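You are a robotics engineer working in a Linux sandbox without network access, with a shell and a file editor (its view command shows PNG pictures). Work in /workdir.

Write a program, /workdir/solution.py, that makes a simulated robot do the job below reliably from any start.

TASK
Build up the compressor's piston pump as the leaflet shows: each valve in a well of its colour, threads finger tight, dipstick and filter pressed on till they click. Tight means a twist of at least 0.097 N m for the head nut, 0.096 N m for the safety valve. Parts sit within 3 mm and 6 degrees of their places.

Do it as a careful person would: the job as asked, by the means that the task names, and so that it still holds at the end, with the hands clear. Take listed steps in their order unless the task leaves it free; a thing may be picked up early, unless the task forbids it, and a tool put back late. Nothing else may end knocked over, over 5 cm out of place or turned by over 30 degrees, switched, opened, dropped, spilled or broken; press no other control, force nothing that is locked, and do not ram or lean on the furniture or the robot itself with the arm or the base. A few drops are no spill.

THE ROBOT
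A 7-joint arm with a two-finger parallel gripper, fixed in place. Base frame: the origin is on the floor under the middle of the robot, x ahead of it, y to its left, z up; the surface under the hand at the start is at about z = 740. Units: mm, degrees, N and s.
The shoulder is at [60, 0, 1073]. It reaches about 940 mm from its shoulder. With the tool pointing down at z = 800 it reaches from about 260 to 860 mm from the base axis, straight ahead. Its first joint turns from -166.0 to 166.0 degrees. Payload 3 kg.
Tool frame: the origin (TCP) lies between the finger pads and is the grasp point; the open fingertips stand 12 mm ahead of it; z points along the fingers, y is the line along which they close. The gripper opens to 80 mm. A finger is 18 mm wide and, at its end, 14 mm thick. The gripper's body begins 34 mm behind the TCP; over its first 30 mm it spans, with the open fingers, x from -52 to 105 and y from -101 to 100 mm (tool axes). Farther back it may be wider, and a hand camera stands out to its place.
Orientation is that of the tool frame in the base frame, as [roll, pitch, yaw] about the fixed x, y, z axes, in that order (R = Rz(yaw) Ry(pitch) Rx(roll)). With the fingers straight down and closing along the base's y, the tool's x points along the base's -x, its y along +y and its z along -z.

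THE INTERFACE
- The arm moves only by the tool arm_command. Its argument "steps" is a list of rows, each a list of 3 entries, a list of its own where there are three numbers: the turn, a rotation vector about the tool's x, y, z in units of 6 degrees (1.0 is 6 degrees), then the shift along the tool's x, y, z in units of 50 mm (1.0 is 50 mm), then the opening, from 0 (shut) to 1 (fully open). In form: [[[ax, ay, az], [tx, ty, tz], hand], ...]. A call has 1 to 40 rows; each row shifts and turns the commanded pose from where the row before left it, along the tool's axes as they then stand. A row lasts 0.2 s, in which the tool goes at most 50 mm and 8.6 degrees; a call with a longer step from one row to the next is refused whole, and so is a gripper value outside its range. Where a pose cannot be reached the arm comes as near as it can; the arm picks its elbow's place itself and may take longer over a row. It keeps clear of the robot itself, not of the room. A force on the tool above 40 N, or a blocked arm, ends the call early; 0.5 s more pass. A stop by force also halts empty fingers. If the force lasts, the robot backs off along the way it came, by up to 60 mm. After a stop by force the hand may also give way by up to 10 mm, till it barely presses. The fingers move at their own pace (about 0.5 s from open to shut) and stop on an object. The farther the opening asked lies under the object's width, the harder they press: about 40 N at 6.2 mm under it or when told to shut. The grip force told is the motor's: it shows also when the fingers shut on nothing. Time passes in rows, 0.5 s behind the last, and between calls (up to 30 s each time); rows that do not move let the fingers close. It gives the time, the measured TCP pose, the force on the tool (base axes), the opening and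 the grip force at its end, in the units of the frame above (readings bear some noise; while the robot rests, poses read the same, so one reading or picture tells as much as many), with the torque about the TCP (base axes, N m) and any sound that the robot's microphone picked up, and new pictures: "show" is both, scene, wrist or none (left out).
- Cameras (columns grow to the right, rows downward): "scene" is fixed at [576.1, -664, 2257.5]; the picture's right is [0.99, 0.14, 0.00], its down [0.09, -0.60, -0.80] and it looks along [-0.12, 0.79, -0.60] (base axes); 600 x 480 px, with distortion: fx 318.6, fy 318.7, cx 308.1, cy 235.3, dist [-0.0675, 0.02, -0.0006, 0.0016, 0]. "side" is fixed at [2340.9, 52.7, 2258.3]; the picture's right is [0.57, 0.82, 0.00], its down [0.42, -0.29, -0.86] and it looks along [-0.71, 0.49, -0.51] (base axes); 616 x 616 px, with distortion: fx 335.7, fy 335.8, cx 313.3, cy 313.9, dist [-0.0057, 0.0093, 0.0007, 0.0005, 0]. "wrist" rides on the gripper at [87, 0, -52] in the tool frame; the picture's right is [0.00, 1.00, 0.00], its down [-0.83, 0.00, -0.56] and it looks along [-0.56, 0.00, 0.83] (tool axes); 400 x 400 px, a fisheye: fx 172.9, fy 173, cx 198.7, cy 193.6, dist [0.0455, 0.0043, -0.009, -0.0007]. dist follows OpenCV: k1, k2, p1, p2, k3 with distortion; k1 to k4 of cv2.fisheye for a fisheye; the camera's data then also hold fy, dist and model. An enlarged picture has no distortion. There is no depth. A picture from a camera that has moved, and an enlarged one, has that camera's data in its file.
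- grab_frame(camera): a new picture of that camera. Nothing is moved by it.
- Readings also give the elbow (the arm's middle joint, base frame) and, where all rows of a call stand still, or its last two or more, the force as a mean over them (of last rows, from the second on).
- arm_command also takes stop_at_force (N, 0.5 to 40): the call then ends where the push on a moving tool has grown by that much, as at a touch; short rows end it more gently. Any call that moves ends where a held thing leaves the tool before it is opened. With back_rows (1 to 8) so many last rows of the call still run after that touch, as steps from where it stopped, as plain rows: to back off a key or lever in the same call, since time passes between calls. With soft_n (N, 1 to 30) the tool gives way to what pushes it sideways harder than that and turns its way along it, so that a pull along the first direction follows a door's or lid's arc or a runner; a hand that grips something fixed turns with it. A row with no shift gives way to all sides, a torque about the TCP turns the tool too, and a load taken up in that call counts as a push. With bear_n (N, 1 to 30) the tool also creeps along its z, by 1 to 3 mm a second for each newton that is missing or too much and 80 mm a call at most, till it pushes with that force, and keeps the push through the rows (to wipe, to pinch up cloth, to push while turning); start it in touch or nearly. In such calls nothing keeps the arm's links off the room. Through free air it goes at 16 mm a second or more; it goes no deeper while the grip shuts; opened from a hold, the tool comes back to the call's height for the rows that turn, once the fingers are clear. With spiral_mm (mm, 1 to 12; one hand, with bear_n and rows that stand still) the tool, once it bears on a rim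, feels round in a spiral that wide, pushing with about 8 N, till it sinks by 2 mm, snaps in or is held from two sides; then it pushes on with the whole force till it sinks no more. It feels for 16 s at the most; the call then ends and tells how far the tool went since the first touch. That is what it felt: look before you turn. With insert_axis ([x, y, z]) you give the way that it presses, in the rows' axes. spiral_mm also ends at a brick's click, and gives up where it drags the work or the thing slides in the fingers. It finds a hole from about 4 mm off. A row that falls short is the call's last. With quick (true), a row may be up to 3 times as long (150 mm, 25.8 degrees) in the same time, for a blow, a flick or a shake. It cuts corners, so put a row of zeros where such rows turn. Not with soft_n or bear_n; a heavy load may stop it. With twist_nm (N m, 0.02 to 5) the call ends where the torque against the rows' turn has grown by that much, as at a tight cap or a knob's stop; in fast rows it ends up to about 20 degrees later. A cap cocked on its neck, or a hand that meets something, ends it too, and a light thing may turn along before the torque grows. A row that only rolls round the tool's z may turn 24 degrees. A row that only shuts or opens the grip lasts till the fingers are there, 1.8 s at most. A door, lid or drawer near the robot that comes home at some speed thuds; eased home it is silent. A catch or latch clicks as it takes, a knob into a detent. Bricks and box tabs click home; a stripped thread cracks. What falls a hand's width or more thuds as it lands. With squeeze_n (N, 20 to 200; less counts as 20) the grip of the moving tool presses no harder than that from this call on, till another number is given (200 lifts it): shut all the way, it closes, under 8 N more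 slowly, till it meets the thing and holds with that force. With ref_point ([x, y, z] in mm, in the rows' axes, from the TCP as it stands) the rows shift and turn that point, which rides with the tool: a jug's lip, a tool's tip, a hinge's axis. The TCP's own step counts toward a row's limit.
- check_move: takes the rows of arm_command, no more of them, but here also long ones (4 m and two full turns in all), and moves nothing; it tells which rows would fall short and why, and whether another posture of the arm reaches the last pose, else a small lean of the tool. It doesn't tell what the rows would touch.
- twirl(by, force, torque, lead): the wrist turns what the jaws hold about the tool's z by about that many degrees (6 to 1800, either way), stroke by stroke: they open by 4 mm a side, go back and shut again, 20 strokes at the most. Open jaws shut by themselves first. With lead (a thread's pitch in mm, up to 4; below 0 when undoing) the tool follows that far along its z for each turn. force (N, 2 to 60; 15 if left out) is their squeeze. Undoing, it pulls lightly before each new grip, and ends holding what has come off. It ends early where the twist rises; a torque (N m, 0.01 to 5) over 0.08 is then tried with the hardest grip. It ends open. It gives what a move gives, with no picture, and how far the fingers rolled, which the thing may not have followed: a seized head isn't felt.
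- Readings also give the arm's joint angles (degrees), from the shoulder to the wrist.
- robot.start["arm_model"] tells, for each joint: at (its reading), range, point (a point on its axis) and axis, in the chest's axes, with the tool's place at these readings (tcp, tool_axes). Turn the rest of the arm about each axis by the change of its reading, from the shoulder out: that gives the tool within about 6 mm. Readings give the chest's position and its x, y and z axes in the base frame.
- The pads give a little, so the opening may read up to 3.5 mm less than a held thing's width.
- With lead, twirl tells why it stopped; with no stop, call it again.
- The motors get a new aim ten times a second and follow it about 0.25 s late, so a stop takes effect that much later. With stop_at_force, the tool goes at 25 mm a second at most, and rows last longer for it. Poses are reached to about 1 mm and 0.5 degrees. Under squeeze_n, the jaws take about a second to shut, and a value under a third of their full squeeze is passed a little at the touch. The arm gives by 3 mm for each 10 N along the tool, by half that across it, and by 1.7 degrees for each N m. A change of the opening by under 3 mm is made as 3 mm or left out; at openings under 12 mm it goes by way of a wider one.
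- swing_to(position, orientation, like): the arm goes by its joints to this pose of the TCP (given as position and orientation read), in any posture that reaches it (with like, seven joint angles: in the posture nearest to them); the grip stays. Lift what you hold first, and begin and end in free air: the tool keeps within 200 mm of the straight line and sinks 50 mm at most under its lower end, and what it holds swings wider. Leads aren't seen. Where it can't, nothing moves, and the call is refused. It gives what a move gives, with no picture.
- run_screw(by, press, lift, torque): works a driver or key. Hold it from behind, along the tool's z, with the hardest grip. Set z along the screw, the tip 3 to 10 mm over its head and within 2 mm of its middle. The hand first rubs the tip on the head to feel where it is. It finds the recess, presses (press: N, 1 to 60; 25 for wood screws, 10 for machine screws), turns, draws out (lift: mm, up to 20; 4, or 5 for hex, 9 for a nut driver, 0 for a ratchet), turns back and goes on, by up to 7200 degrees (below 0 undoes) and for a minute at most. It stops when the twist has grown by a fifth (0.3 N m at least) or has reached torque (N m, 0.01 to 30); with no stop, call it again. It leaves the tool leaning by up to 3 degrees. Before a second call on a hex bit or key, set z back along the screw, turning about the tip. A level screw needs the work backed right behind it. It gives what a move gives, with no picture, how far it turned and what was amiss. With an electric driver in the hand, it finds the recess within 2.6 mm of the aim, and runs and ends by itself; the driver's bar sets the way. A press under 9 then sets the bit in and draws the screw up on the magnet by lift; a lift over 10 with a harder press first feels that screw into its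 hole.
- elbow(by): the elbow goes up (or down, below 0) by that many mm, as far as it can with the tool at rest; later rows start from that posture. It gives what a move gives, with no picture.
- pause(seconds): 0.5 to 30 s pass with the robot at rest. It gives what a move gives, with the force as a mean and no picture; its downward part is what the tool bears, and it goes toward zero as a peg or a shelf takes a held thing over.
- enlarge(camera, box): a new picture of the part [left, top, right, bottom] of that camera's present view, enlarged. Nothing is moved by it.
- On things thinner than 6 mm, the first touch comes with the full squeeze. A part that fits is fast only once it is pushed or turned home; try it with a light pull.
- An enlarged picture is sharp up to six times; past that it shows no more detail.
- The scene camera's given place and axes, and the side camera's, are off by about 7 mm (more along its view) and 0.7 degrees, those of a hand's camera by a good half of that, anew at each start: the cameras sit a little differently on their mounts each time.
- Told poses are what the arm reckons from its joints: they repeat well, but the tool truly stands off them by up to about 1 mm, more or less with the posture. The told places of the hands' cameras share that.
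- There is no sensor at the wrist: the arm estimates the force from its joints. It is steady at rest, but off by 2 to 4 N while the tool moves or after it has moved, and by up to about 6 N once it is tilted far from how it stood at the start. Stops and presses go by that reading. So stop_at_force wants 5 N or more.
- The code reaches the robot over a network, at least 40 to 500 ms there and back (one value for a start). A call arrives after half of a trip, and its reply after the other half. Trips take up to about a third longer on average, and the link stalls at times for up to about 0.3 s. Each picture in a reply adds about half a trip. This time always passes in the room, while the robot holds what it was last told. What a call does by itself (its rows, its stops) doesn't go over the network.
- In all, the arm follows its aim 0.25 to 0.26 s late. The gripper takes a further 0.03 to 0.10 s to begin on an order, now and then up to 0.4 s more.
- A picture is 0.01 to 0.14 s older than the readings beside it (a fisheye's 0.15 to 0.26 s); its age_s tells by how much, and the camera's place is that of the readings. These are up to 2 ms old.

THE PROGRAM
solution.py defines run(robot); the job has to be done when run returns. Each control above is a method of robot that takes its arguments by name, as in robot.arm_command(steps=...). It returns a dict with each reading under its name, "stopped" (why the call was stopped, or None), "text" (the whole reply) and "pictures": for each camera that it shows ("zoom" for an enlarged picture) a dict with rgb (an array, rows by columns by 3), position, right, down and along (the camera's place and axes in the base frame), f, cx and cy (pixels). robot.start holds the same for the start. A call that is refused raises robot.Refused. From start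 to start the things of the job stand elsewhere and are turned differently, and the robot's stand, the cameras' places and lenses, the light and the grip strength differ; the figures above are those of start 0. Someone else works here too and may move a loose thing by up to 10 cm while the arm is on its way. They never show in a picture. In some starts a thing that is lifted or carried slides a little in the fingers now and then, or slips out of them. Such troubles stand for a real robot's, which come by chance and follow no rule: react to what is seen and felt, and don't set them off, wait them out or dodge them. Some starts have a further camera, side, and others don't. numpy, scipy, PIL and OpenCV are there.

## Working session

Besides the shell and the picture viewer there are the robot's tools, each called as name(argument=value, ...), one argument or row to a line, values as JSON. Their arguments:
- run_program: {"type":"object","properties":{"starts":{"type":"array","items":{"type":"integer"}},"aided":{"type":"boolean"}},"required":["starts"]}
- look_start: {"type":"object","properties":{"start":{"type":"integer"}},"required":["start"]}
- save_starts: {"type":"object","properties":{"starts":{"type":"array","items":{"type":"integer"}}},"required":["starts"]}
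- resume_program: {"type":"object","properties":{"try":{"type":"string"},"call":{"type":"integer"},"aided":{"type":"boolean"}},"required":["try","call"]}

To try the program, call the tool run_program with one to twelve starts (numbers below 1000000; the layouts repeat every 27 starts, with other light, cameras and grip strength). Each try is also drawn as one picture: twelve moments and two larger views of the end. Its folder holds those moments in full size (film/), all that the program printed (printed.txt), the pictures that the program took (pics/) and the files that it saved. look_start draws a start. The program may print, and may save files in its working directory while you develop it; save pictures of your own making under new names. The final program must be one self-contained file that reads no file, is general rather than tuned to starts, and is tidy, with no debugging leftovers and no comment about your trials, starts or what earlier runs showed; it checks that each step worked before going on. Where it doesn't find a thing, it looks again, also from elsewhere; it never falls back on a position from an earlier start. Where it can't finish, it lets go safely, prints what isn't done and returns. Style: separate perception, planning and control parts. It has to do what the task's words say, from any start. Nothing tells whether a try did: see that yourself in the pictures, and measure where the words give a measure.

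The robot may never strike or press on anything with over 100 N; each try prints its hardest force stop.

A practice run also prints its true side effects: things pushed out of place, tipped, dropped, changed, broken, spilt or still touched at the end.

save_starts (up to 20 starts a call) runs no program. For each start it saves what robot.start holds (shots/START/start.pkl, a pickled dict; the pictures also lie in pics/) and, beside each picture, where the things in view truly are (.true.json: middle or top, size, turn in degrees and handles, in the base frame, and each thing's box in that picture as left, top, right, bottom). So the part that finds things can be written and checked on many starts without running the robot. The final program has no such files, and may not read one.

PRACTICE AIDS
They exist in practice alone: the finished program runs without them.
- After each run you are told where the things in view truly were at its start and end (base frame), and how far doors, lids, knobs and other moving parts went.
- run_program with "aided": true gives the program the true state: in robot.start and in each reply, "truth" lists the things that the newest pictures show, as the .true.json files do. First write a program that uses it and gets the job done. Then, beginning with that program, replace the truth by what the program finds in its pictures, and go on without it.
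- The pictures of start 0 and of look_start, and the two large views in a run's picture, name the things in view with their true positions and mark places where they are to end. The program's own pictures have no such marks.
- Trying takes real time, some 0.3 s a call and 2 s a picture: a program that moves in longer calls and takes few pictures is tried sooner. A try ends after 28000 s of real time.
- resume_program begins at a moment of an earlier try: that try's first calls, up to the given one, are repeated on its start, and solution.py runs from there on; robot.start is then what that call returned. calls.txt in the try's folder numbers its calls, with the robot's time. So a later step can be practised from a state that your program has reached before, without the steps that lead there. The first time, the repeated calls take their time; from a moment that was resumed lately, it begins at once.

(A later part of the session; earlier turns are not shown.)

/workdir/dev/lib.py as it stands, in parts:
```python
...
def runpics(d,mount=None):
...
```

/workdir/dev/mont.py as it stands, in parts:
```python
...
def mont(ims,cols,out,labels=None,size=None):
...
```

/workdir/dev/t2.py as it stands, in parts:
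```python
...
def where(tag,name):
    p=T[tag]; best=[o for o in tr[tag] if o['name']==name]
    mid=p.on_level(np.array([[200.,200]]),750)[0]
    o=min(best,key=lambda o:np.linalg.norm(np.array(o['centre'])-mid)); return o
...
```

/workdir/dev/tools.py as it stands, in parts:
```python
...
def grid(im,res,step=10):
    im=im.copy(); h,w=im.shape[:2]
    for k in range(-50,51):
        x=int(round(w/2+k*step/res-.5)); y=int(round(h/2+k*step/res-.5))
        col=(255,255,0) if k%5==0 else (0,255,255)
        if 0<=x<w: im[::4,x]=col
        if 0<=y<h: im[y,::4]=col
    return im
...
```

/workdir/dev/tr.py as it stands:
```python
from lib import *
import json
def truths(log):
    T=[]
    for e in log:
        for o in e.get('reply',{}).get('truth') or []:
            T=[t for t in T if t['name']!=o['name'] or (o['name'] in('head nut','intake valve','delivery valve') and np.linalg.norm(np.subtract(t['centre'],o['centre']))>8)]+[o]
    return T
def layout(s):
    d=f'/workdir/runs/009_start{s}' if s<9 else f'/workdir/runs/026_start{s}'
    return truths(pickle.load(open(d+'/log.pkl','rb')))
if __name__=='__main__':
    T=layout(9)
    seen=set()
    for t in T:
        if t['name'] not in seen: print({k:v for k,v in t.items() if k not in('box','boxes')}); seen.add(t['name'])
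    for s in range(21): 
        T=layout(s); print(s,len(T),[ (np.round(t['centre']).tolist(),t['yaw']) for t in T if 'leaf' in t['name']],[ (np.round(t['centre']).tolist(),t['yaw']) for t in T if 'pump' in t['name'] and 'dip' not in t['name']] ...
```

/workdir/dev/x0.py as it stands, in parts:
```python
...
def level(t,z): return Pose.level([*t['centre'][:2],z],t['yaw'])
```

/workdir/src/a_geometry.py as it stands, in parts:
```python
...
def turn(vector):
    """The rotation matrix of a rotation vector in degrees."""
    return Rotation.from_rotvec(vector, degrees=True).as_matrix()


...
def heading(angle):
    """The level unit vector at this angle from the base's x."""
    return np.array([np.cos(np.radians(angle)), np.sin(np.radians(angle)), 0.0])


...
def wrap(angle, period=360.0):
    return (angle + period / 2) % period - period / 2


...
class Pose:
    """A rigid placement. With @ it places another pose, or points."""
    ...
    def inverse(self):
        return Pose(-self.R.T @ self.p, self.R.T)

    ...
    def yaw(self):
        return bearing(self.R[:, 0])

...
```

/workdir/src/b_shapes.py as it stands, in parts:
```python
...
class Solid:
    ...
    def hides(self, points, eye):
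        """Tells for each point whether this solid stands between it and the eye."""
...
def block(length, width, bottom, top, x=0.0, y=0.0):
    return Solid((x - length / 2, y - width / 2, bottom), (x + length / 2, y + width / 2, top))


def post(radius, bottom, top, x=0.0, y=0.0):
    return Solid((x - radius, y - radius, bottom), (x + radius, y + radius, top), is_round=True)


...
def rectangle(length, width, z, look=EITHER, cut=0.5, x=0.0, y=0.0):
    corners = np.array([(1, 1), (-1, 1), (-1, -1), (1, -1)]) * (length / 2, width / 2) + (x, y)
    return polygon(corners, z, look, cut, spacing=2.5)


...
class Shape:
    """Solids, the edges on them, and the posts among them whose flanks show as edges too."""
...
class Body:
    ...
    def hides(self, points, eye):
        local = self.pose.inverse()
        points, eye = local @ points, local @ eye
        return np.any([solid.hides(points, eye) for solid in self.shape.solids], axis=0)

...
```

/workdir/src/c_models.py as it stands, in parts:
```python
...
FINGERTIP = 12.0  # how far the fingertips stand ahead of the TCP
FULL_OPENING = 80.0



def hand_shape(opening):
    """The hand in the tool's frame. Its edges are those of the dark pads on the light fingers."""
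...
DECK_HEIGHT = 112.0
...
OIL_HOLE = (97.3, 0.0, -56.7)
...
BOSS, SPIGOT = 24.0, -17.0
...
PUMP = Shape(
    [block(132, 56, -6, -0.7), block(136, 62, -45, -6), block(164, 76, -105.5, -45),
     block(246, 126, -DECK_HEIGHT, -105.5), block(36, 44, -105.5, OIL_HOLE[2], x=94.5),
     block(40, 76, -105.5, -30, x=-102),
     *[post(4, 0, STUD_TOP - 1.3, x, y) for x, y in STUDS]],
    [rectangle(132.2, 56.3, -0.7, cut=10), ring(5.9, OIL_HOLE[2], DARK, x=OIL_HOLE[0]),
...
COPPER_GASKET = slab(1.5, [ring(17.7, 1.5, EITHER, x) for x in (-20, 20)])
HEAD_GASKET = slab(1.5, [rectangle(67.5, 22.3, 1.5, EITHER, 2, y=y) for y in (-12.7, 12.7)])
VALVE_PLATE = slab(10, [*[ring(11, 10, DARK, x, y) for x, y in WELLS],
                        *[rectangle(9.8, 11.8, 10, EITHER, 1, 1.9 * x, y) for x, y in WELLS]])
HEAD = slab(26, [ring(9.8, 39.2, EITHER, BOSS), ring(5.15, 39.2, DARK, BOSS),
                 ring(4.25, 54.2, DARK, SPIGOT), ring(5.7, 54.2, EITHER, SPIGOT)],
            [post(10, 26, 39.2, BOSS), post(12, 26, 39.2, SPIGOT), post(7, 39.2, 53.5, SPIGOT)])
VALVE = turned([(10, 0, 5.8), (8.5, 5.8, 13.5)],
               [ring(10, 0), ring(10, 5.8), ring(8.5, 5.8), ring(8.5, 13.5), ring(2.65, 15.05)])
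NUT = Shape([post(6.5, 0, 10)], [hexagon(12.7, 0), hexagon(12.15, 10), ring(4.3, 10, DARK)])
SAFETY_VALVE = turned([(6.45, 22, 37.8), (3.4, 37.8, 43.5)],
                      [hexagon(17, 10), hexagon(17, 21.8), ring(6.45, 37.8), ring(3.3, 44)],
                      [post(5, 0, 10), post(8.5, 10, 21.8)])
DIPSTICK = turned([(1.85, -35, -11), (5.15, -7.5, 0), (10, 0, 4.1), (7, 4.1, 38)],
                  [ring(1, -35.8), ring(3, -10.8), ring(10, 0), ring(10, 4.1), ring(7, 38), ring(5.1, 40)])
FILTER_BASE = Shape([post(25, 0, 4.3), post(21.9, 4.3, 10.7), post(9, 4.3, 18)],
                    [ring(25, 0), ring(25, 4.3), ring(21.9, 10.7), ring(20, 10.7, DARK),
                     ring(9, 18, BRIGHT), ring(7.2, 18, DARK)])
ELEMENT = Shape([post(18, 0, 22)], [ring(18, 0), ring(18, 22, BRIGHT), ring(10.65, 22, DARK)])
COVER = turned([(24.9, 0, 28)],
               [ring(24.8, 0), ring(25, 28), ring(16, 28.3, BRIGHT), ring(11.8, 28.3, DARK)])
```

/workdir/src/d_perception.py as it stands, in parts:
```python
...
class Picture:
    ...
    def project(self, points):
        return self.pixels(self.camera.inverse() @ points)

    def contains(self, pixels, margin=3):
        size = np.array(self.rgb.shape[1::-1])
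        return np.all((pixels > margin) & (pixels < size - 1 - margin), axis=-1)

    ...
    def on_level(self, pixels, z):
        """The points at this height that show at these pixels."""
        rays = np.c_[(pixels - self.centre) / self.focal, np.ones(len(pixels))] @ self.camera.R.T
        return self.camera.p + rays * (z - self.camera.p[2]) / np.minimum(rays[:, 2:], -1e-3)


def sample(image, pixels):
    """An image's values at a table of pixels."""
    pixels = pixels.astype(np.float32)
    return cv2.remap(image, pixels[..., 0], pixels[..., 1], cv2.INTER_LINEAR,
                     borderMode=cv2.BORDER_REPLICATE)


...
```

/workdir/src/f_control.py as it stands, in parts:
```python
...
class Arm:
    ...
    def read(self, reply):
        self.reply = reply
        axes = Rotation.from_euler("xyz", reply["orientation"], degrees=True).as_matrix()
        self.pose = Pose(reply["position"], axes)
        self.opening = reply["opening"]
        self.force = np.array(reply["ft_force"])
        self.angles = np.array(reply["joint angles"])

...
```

View /workdir/view/a.png

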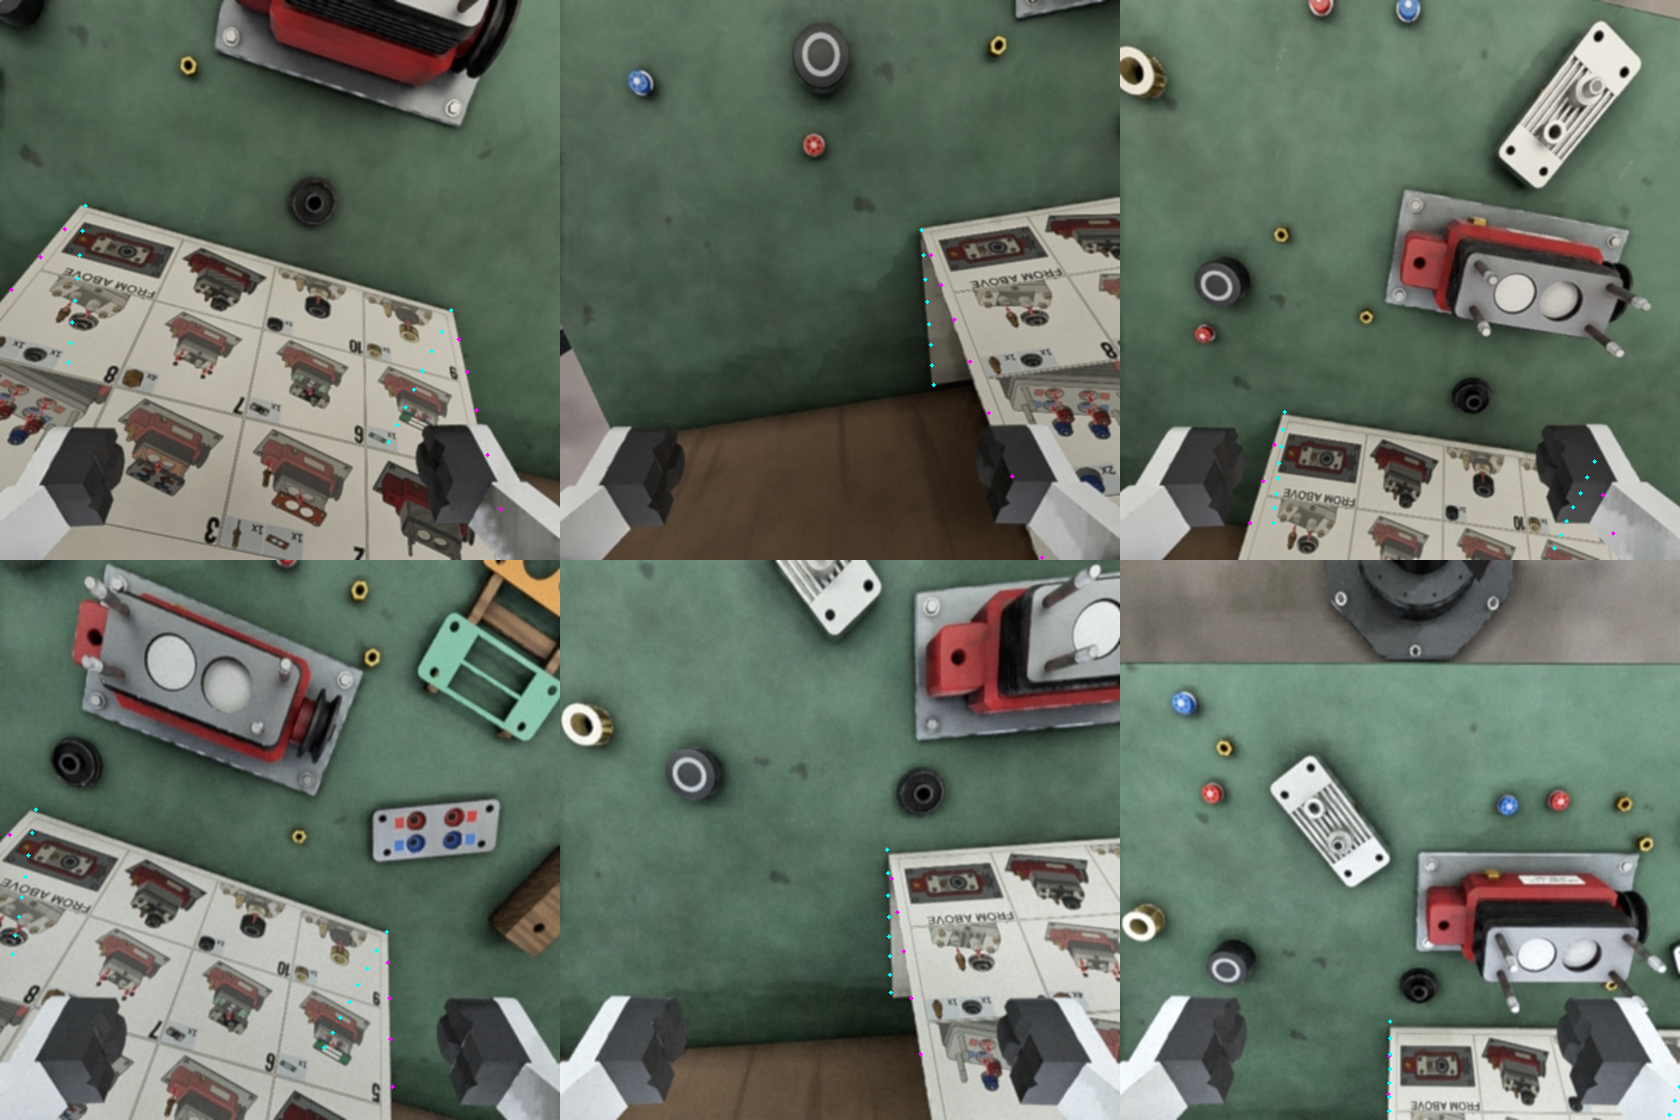

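```bash
cd /workdir && python - <<'EOF'
s=open('src/c_models.py').read()
s=s.replace("FULL_OPENING = 80.0\n\n\n\n","FULL_OPENING = 80.0\n\n\n")
s=s.replace("""[post(10, 26, 39.2, BOSS), post(12, 26, 39.2, SPIGOT), post(7, 39.2, 53.5, SPIGOT)])""","""[post(10, 26, 39.2, BOSS), post(12, 26, 41.5, SPIGOT), post(7, 41.5, 53.5, SPIGOT)])""")
open('src/c_models.py','w').write(s)
EOF
cat > src/c_q_kinds.py <<'EOF'
BLOCK = Shape([block(48, 116, 0, 40)])
GASKET_REST = Shape([block(14, 96, -14, -0.5, x) for x in (-43, 43)])
LEAFLET = Shape([*[block(420, 200 - 11 * k, 22 * k, 22 * k + 22, y=100 + 5.5 * k) for k in range(12)],
                 block(1500, 20, 0, 450, y=205)])  # with the bench's backboard behind it

# Each paint is a range of log(red / green), log(blue / green) and log(brightness), taken
# against the bench's own colour.
PAINTS = {
    "bench": ((-0.12, 0.13), (-0.15, 0.10), (-1.2, 0.42)),
    "mint": ((-0.35, 0.02), (-0.12, 0.12), (0.30, 2)),
    "copper": ((0.40, 2), (-2, -0.22), (-0.2, 2)),
    "wood": ((0.32, 0.65), (-0.24, 0.05), (-0.8, 0.5)),
    "brass": ((0.10, 0.62), (-2, -0.12), (-0.6, 2)),
    "yellow": ((0.15, 0.50), (-2, -0.40), (-0.3, 2)),
    "blue": ((-2, 0.14), (0.30, 2), (-1.2, 2)),
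    "red": ((0.52, 3), (-0.10, 0.45), (-1.2, 2)),
    "light": ((0.12, 0.34), (0.00, 0.29), (0.15, 2)),
    "grey": ((0.12, 0.34), (0.04, 0.29), (-2, 2)),
    "dusky": ((0.11, 0.36), (0.04, 0.29), (-2, 0.10)),
    "dark": ((-2, 2), (-2, 2), (-4, -0.25)),
    "unlit": ((-2, 2), (-2, 2), (-4, 0.25)),
}


def dots(xs, ys, z):
    return np.array([(x, y, z) for x in xs for y in ys], float)


def circle(radius, z, x=0.0, y=0.0):
    return np.array([radius * heading(angle) + (x, y, z) for angle in range(0, 360, 30)])


def margin(length, width, z):
    return rectangle(length, width, z)[::6, :3]


def leaflet_look(side):
    """One lower corner of the leaflet."""
    along, rise = side * np.arange(204, 0, -25), np.array([(0, 0.53 * z, z) for z in (10, 30, 50)])
    return [("light", dots(along, [3], 6)), ("bench", dots(along, [-7], 0)),
            ("light", rise + side * 205 * X), ("bench", rise + side * 219 * X)]


@dataclass(eq=False)
class Kind:
    """A sort of thing: its shape, and how it looks and lies when it is on the bench.

    A look is a list of paints, each with the points that have it. These points and the resting
    pose are given in a level frame on the bench. The thing is the same after a turn by period.
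    """
    name: str
    shape: Shape
    looks: list
    count: int = 1
    period: float = 360.0
    resting: Pose = field(default_factory=Pose)


ROUND = 0.0
SLAB_ENDS = dots((-44, 44, -62, 62), (-7, 0, 7), 0)
PUMP_KIND = Kind("pump", PUMP, [[
    ("red", circle(11, 55.3, x=OIL_HOLE[0])), ("dark", circle(2.5, 55.3, x=OIL_HOLE[0])),
    ("grey", dots((-60, -44, 0, 44, 60), (-24, -8, 8, 24), 111.3)),
    ("grey", dots((-119, 119), (-58, 58), 6.5)), ("bench", margin(266, 146, 3))]],
    resting=Pose(DECK_HEIGHT * Z))
LEAFLET_KIND = Kind("leaflet", LEAFLET, [leaflet_look(1), leaflet_look(-1)])
BLOCK_KIND = Kind("drilled block", BLOCK, [[
    ("wood", dots((0, -19, 19), (0, -53, -16, 16, 53), 40)), ("bench", margin(70, 138, 35))]])
COPPER_KIND = Kind("copper gasket", COPPER_GASKET, [[
    ("copper", SLAB_ENDS + 15.5 * Z), ("copper", dots((-20, 0, 20), (-24, 24), 15.5)),
    ("unlit", dots((-26, -14, 14, 26), (-8, 8), 15.5)), ("bench", margin(146, 70, 15))]],
    resting=Pose(14 * Z))
MINT_KIND = Kind("head gasket", HEAD_GASKET, [[
    ("mint", SLAB_ENDS + 15.5 * Z), ("mint", dots((-40, 40), (-23, 23), 15.5)),
    ("unlit", dots((-26, 0, 26), (-12, 12), 15.5)), ("bench", margin(146, 70, 15))]],
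    resting=Pose(14 * Z))
PLATE_KIND = Kind("valve plate", VALVE_PLATE, [[
    ("blue", dots((38, -38, 28, -28, 12, -12), [12.5], 10)),
    ("red", dots((38, -38, 28, -28, 12, -12), [-12.5], 10)),
    ("light", dots((-62, -49, 0, 49, 62), (-7, 7), 10)), ("bench", margin(150, 74, 8))]])
HEAD_KIND = Kind("cylinder head", HEAD, [[
    ("light", SLAB_ENDS + 26 * Z), ("light", dots((-42, 42), (-24, 24), 26)),
    ("grey", dots((-34, -20, 5, 20, 36), (-19, -13, 13, 19), 26)),
    ("light", circle(7.5, 39.2, x=BOSS)), ("bench", margin(152, 76, 20))]])
VALVE_KINDS = {colour: Kind(f"{colour} valve", VALVE, [[
    (colour, circle(6.2, 13.5)), ("bench", circle(19, 7))]], count=2, period=ROUND)
    for colour in ("blue", "red")}
NUT_KIND = Kind("head nut", NUT, [[
    ("brass", circle(5.4, 10)), ("dark", circle(1.2, 9)), ("bench", circle(13.5, 5))]],
    count=4, period=60)
SAFETY_KIND = Kind("safety valve", SAFETY_VALVE, [[
    ("red", circle(1.2, 75)), ("brass", circle(5.3, 68)), ("brass", circle(6.5, 52.5)),
    ("wood", circle(18, 40))]], period=60, resting=Pose(31 * Z))
DIPSTICK_KIND = Kind("dipstick", DIPSTICK, [[
    ("yellow", dots((-20, -35, -28, -10, -2), (0, -4, 4), 13)), ("yellow", dots([-2], (-7, 7), 11)),
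    ("yellow", dots((3, 6), [0], 13)), ("bench", dots((16, 24, 32), (-7, 7), 8))]],
    period=ROUND, resting=Pose(10.5 * Z, turn(-95 * Y)))
BASE_KIND = Kind("filter base", FILTER_BASE, [[
    ("dusky", circle(14, 6)), ("dark", circle(14, 6)), ("dusky", circle(21, 9)),
    ("bench", circle(33, 5))]], period=ROUND)
ELEMENT_KIND = Kind("filter element", ELEMENT, [[
    ("light", circle(14.3, 22)), ("unlit", circle(6, 22)), ("bench", circle(29, 14))]], period=ROUND)
COVER_KIND = Kind("filter cover", COVER, [[
    ("light", circle(13.9, 28)), ("dusky", circle(20.5, 28)), ("dusky", circle(6, 28)),
    ("bench", circle(35, 18))]], period=ROUND)
EOF
cat > src/d_spot.py <<'EOF'


def bench_colour(pictures):
    colours = np.vstack([picture.smooth[::4, ::4].reshape(-1, 3) for picture in pictures])
    red, green, blue = colours.T
    return np.median(colours[(green > 1.08 * red) & (green > 1.02 * blue)], axis=0)


class Paints:
    """Which paints a picture shows where."""

    def __init__(self, picture, bench):
        self.picture = picture
        red, green, blue = np.log((picture.smooth + 8) / (bench + 8)).transpose(2, 0, 1)
        tones = np.dstack([red - green, blue - green, (red + green + blue) / 3])
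        self.masks = {name: cv2.inRange(tones, *np.transpose(ranges)).astype(np.float32) / 255
                      for name, ranges in PAINTS.items()}

    def share(self, paint, points):
        """For each row of points, the share that has this paint."""
        pixels = self.picture.project(points)
        return (sample(self.masks[paint], pixels) * self.picture.contains(pixels, 0)).mean(-1)

    def match(self, look, places, level):
        """How well a look fits at each of these places: rows of x, y and yaw."""
        scores = np.ones(len(places))
        for paint, points in look:
            alive = np.flatnonzero(scores > 0.15)[:30000]
            if len(alive):
                spots = np.c_[places[alive, :2], np.full(len(alive), level)][:, None]
                turns = turn(np.outer(places[alive, 2], Z))
                share = self.share(paint, spots + np.einsum("hij,nj->hni", turns, points))
                scores[alive] *= np.sqrt(share) if paint == "bench" else share
        return scores

    def spot(self, kind, level):
        """Where things of this kind show on a bench at this level: scores and poses."""
        found, rng = [], np.random.default_rng(0)
        for look in kind.looks:
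            paint, points = look[0]
            pixels = np.argwhere(self.masks[paint])[:, ::-1]
            pixels = rng.permutation(pixels)[:1500 if kind.period == 360 else 6000]
            yaws = np.arange(0, 360, 10 if kind.period == 360 or kind.resting.tilt else 360)
            anchors = self.picture.on_level(pixels, level + points[0, 2])
            places = np.vstack([np.c_[(anchors - turn(yaw * Z) @ points[0])[:, :2],
                                      np.full(len(anchors), yaw)] for yaw in yaws])
            scores = np.concatenate([self.match(look, places[first:first + 30000], level)
                                     for first in range(0, len(places), 30000)] or [[]])
            size = np.ptp(points, axis=0).max()
            for _ in range(kind.count + 2):
                if not np.any(scores > 0.15):
                    break
                best = places[np.argmax(scores)]
                scores[np.hypot(*(places - best)[:, :2].T) < max(10, size / 2)] = 0
                for spread in (1.0, 0.5):
                    steps = rng.normal(0, spread, (400, 3)) * (2.5, 2.5, 5 * (len(yaws) > 1))
                    near = self.match(look, best + steps, level)
                    best = best + np.average(steps, axis=0, weights=near ** 12 + 1e-30)
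                score = max(self.match(look, best[None], level)[0], np.sort(near)[-10])
                found.append((score, Pose.level((*best[:2], level), best[2]) @ kind.resting))
        return sorted(found, key=lambda item: -item[0])
EOF
cd dev && cat > det.py <<'EOF'
from tr import *
import time
KN={'copper gasket':COPPER_KIND,'head gasket':MINT_KIND,'valve plate':PLATE_KIND,'cylinder head':HEAD_KIND,'intake valve':VALVE_KINDS['blue'],'delivery valve':VALVE_KINDS['red'],'head nut':NUT_KIND,'safety valve':SAFETY_KIND,'pump dipstick':DIPSTICK_KIND,'filter base':BASE_KIND,'pleated element':ELEMENT_KIND,'filter cover':COVER_KIND,'drilled block':BLOCK_KIND,'leaflet':LEAFLET_KIND,'pump':PUMP_KIND}
if __name__=='__main__':
  names=[n for n in KN if len(sys.argv)<2 or any(a in n for a in sys.argv[1:])]
  R={n:[] for n in names}; t0=time.time()
  for s in range(9,21):
    P,log=runpics(f'/workdir/runs/026_start{s}'); P=[p for p in P if 'survey' in p.tags]; T=truths(log); bench=bench_colour(P); PP=[Paints(p,bench) for p in P]
    for n in names:
        k=KN[n]; F=sorted([f for pp in PP for f in pp.spot(k,740)],key=lambda f:-f[0]); C=[]
        for sc,po in F:
            if all(np.linalg.norm(po.p-q.p)>(15 if k.count>1 else 40) for _,q in C): C.append((sc,po))
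        good=C[:k.count]; nxt=C[k.count][0] if len(C)>k.count else 0
        tt=[t for t in T if t['name']==n]; off=np.array([0,96.5,0]) if n=='leaflet' else np.zeros(3)
        err=max([min([np.linalg.norm((po@off)[:2]-t['centre'][:2]) for _,po in good] or [999]) for t in tt] or [-1])
        ye=wrap(good[0][1].yaw-tt[0]['yaw'],180) if tt and good and k.period==360 else 0
        R[n].append(f"{min([g[0] for g in good] or [0])*(len(good)==k.count)*100:3.0f}/{nxt*100:2.0f} {err:3.0f}"+(f"{ye:+3.0f}" if k.period==360 else '   '))
  for n in names: print(f'{n[:10]:10}','|'.join(R[n]))
  print(time.time()-t0)
EOF
python det.py
```

```text
copper gas  96/15   0 -1| 94/16   3 +0| 87/ 0   4 +1| 92/ 0   1 +0| 95/ 0   3 +0| 96/ 0   3 -1| 96/15   2 +0| 87/ 0   3 +2| 92/ 0   3 +1| 89/ 0   4 +1| 95/ 0   4 -1| 96/ 0   4 -1
head gaske  96/24   2 +0| 97/24   2 +0| 97/23   4 +1| 97/24   1 +0| 96/23   3 -0| 96/40   4 -0| 97/31   4 +1| 97/23   1 +0| 98/24   3 +1| 97/24   3 +1| 96/24   4 -1| 97/26   2 -0
valve plat 100/ 0   2 -1|100/ 0   1 -0|100/ 0   2 -0|100/ 0   1 -1|100/ 0   3 +0| 96/ 0   4 -1| 98/16   3 +1|100/ 0   2 -0|100/ 0   4 +1|100/ 0   3 -1|100/ 0   4 +0|100/ 0   3 -2
cylinder h 100/63   1 +1|100/69   1 +1|100/70   5 -0|100/65   1 +1|100/63   2 -0|100/66   2 -1|100/63   2 +0|100/63   3 +0|100/69   4 -0|100/63   4 -2|100/72   3 -0|100/63   2 +0
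intake val 100/52   3   |100/41   2   |100/58   6   |100/49   2   | 99/32   3   | 74/38   5   |100/49   3   |100/43   3   |100/48   4   |100/57   4   |100/50   4   |100/50   3   
delivery v 100/68   2   |100/66   2   |100/68   4   | 88/69   5   |100/65   2   | 58/58 350   |100/65   2   |100/67   2   |100/71   5   |100/62   1   |100/71   4   |100/68   2   
head nut   100/55   2   |100/72   3   |100/67   5   | 82/64   3   | 80/66   4   |100/64   4   |100/61   3   |100/63   2   |100/64   5   |100/51   6   |100/58   5   |100/65   3   
safety val  55/ 0   6   | 58/ 0   1   | 60/ 0   3   | 51/ 0   1   |  0/ 0 999   | 62/ 0   3   | 72/ 0   3   | 46/ 0   1   | 66/ 0  10   | 58/ 0   2   | 45/ 0   3   | 52/ 0   3   
pump dipst 100/ 0   3   |100/ 0  28   |100/ 0  30   |100/ 0   2   |100/ 0   5   |100/ 0  27   |100/ 0   2   |100/ 0   2   |100/ 0   5   |100/ 0   3   |100/ 0   4   |100/ 0  32   
filter bas 100/75   2   |100/73   1   |100/76   2   |100/76   1   | 92/71   1   |100/75   5   |100/71   2   | 97/71   2   |100/74   6   |100/73   1   |100/74   4   |100/76   0   
pleated el 100/100  74   |100/100   1   |100/100   5   |100/100   1   | 97/96 351   | 99/73 196   |100/100 359   |100/91   1   |100/100   4   |100/100 519   |100/100 278   |100/100 223   
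filter cov 100/ 0   2   |100/ 0   2   |100/ 0   4   |100/ 0  -1   |100/ 0   2   |100/ 0   4   |100/16   3   |100/ 0  -1   |100/23   4   |100/ 0  -1   |100/16   4   |100/ 0  -1   
drilled bl  93/63   5 +1| 92/64   3 +1|100/57   4 +2|100/63  -1 +0|100/56   1 +1| 89/69   3 -0|100/64   5 -1|100/68  -1 +0| 98/64  -1 +0|100/57  -1 +0|100/74  -1 +0|100/61  -1 +0
leaflet    100/86   4 -2|100/81   3 -2|100/100   3 +2|100/67  -1 +0|100/73 295 -2|100/100   2 +1|100/100   8 -1|100/100  -1 +0|100/82  -1 +0|100/68  -1 +0| 95/94  -1 +0|100/100  -1 +0
pump        62/46  -1 +0| 72/43  -1 +0| 60/52  -1 +0| 76/43  -1 +0| 62/46  -1 +0| 93/37  -1 +0| 75/43  -1 +0| 49/43  -1 +0| 98/47  -1 +0| 81/34  -1 +0| 40/36  -1 +0| 70/49  -1 +0
134.2088565826416
```

```bash
cd /workdir && python - <<'EOF'
s=open('src/c_q_kinds.py').read()
s=s.replace('''    "dark": (''','''    "steel": ((-0.05, 0.34), (-0.05, 0.29), (0.05, 2)),
    "dark": (''')
s=s.replace('''("yellow", dots((-20, -35, -28, -10, -2), (0, -4, 4), 13)), ("yellow", dots([-2], (-7, 7), 11)),
    ("yellow", dots((3, 6), [0], 13)), ("bench", dots((16, 24, 32), (-7, 7), 8))]],''','''("yellow", dots((-20, -35, -28, -10, -2), (0, -4, 4), 13)),
    ("yellow", dots((-2, 3, 6), (-2, 2), 13)), ("steel", dots(range(14, 33, 3), [0], 12)),
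    ("bench", dots((16, 24, 32), (-7, 7), 8))]],''')
s=s.replace('''("red", circle(1.2, 75)), ("brass", circle(5.3, 68)), ("brass", circle(6.5, 52.5)),
    ("wood", circle(18, 40))]]''','''("red", circle(0.6, 75)), ("brass", circle(6.8, 52.5)), ("brass", circle(5.8, 60)),
    ("wood", circle(19, 40))]]''')
s=s.replace('''("light", circle(14.3, 22)), ("unlit", circle(6, 22)), ("bench", circle(29, 14))]], period=ROUND)''','''("light", circle(13, 22)), ("light", circle(16.5, 22)), ("unlit", circle(6, 22)),
    ("bench", circle(28, 14))]], period=ROUND)''')
open('src/c_q_kinds.py','w').write(s)
s=open('src/d_spot.py').read()
s=s.replace('''        self.masks = {name: cv2.inRange(tones, *np.transpose(ranges)).astype(np.float32) / 255
''','''        grid = np.mgrid[2:red.shape[0]:4, 2:red.shape[1]:4][::-1].transpose(1, 2, 0)
        clear = ~picture.hand.hides(picture.on_level(grid.reshape(-1, 2), 0), picture.camera.p)
        clear = cv2.resize(clear.reshape(grid.shape[:2]).astype(np.float32), red.shape[::-1]) > 0.9
        self.masks = {name: np.float32(cv2.inRange(tones, *np.transpose(ranges)) & clear)
''')
s=s.replace('''            yaws = np.arange(0, 360, 10 if kind.period == 360 or kind.resting.tilt else 360)
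''','''            size = np.ptp(np.vstack([points for _, points in look])[:, :2], axis=0).max()
            yaws = np.arange(0, 360, min(10, 1200 / size) if kind.has_heading else 360)
''').replace("[:1500 if kind.period == 360 else 6000]","[:1500 if kind.has_heading else 6000]").replace("            size = np.ptp(points, axis=0).max()\n","").replace("max(10, size / 2)","size / 3").replace("5 * (len(yaws) > 1))","400 / size * kind.has_heading)")
open('src/d_spot.py','w').write(s)
s=open('src/c_q_kinds.py').read()
s=s.replace('''field(default_factory=Pose)
''','''field(default_factory=Pose)

    @property
    def has_heading(self):
        return self.period == 360 or self.resting.tilt > 1
''')
open('src/c_q_kinds.py','w').write(s)
EOF
cd dev; python det.py safety dipst pleat leaf pump
cat > d2.py <<'EOF'
from det import *
ims=[]
for s in (9,11,14,16,19,20):
    P,log=runpics(f'/workdir/runs/026_start{s}'); P=[p for p in P if 'survey' in p.tags]; bench=bench_colour(P); PP=[Paints(p,bench) for p in P]
    for k in (PUMP_KIND,SAFETY_KIND):
        F=[(*f,pp) for pp in PP for f in pp.spot(k,740)]
        if not F: continue
        sc,po,pp=max(F,key=lambda f:f[0]); L=po@k.resting.inverse()
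        print(s,k.name,[round(float(pp.share(n,(L@q)[None])[0]),2) for n,q in k.looks[0]])
EOF
python d2.py
```

```text
safety val  65/ 0   5   | 62/ 0   3   | 51/ 0   4   | 48/ 0   1   |  0/ 0 999   | 58/ 0   3   | 96/ 0   2   | 59/ 0   1   | 82/ 0   9   | 54/ 0   2   | 70/ 0   3   | 54/ 0   3   
pump dipst 100/ 0   5   |100/ 0   3   |100/ 0   0   |100/ 0   1   |100/ 0   5   |100/ 0   6   |100/ 0   3   |100/ 0   2   | 98/ 0   5   |100/ 0   2   |100/ 0   3   |100/ 0   1   
pleated el 100/78   1   |100/84   1   |100/88   5   |100/63   1   | 89/76   2   | 76/65 196   |100/93   2   |100/74   1   |100/58   3   |100/69   1   |100/71   3   |100/87   1   
leaflet    100/84   5 +2|100/99   2 -1|100/100   4 +1|100/100  -1 +0|100/75 294 -2|100/99   7 -1|100/82   7 +0|100/100  -1 +0|100/100  -1 +0|100/100  -1 +0|100/99  -1 +0|100/100  -1 +0
pump        81/30  -1 +0| 79/35  -1 +0| 98/35  -1 +0| 80/30  -1 +0| 38/33  -1 +0| 94/37  -1 +0| 97/29  -1 +0| 39/37  -1 +0| 98/35  -1 +0| 92/33  -1 +0| 46/29  -1 +0| 81/30  -1 +0
90.85164165496826
9 pump [1.0, 1.0, 1.0, 1.0, 0.64]
9 safety valve [1.0, 0.92, 0.88, 0.78]
11 pump [1.0, 1.0, 1.0, 1.0, 0.96]
11 safety valve [1.0, 1.0, 0.6, 0.83]
14 pump [1.0, 1.0, 1.0, 1.0, 0.87]
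14 safety valve [1.0, 0.99, 0.68, 0.83]
16 pump [1.0, 1.0, 0.57, 0.75, 0.75]
16 safety valve [0.9, 0.8, 0.82, 1.0]
19 pump [0.76, 1.0, 0.84, 0.75, 0.84]
19 safety valve [0.86, 0.91, 0.9, 1.0]
20 pump [1.0, 1.0, 1.0, 1.0, 0.65]
20 safety valve [1.0, 0.8, 0.8, 0.83]
```

```bash
cd /workdir/dev && cat > d3.py <<'EOF'
from det import *
COL={'bench':(0,110,0),'dark':(20,20,60),'grey':(128,128,128),'light':(255,255,255),'wood':(140,80,30),'brass':(220,200,0),'copper':(255,120,0),'red':(255,0,0),'blue':(0,0,255),'mint':(120,255,200)}
def vis(pp):
    im=np.zeros_like(pp.picture.rgb); im[:]=(255,0,255)
    for n in ('dark','bench','grey','light','wood','brass','copper','red','blue','mint'): im[pp.masks[n]>0]=COL[n]
    return im
def overlay(pp,k,po,look=0):
    im=cv2.resize(pp.picture.rgb,None,fx=1.5,fy=1.5); L=po@k.resting.inverse()
    for n,q in k.looks[look]:
        for u,v in pp.picture.project(L@q)*1.5: cv2.circle(im,(int(u),int(v)),2,COL.get(n,(0,255,255))[::-1] if n!='bench' else (0,255,0),-1)
    return im
if __name__=='__main__':
  ims=[]
  for s,k in ((16,PUMP_KIND),(13,PUMP_KIND),(14,LEAFLET_KIND),(13,None)):
    P,log=runpics(f'/workdir/runs/026_start{s}'); P=[p for p in P if 'survey' in p.tags]; bench=bench_colour(P); PP=[Paints(p,bench) for p in P]
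    if k is None: ims+=[PP[0].picture.rgb,vis(PP[0])]; continue
    sc,po,pp=max([(*f,pp) for pp in PP for f in pp.spot(k,740)],key=lambda f:f[0]); ims+=[overlay(pp,k,po),vis(pp)]
  mont(ims,4,'/workdir/view/a.png',size=480)
EOF
python d3.py
```

```text
(no output)
```

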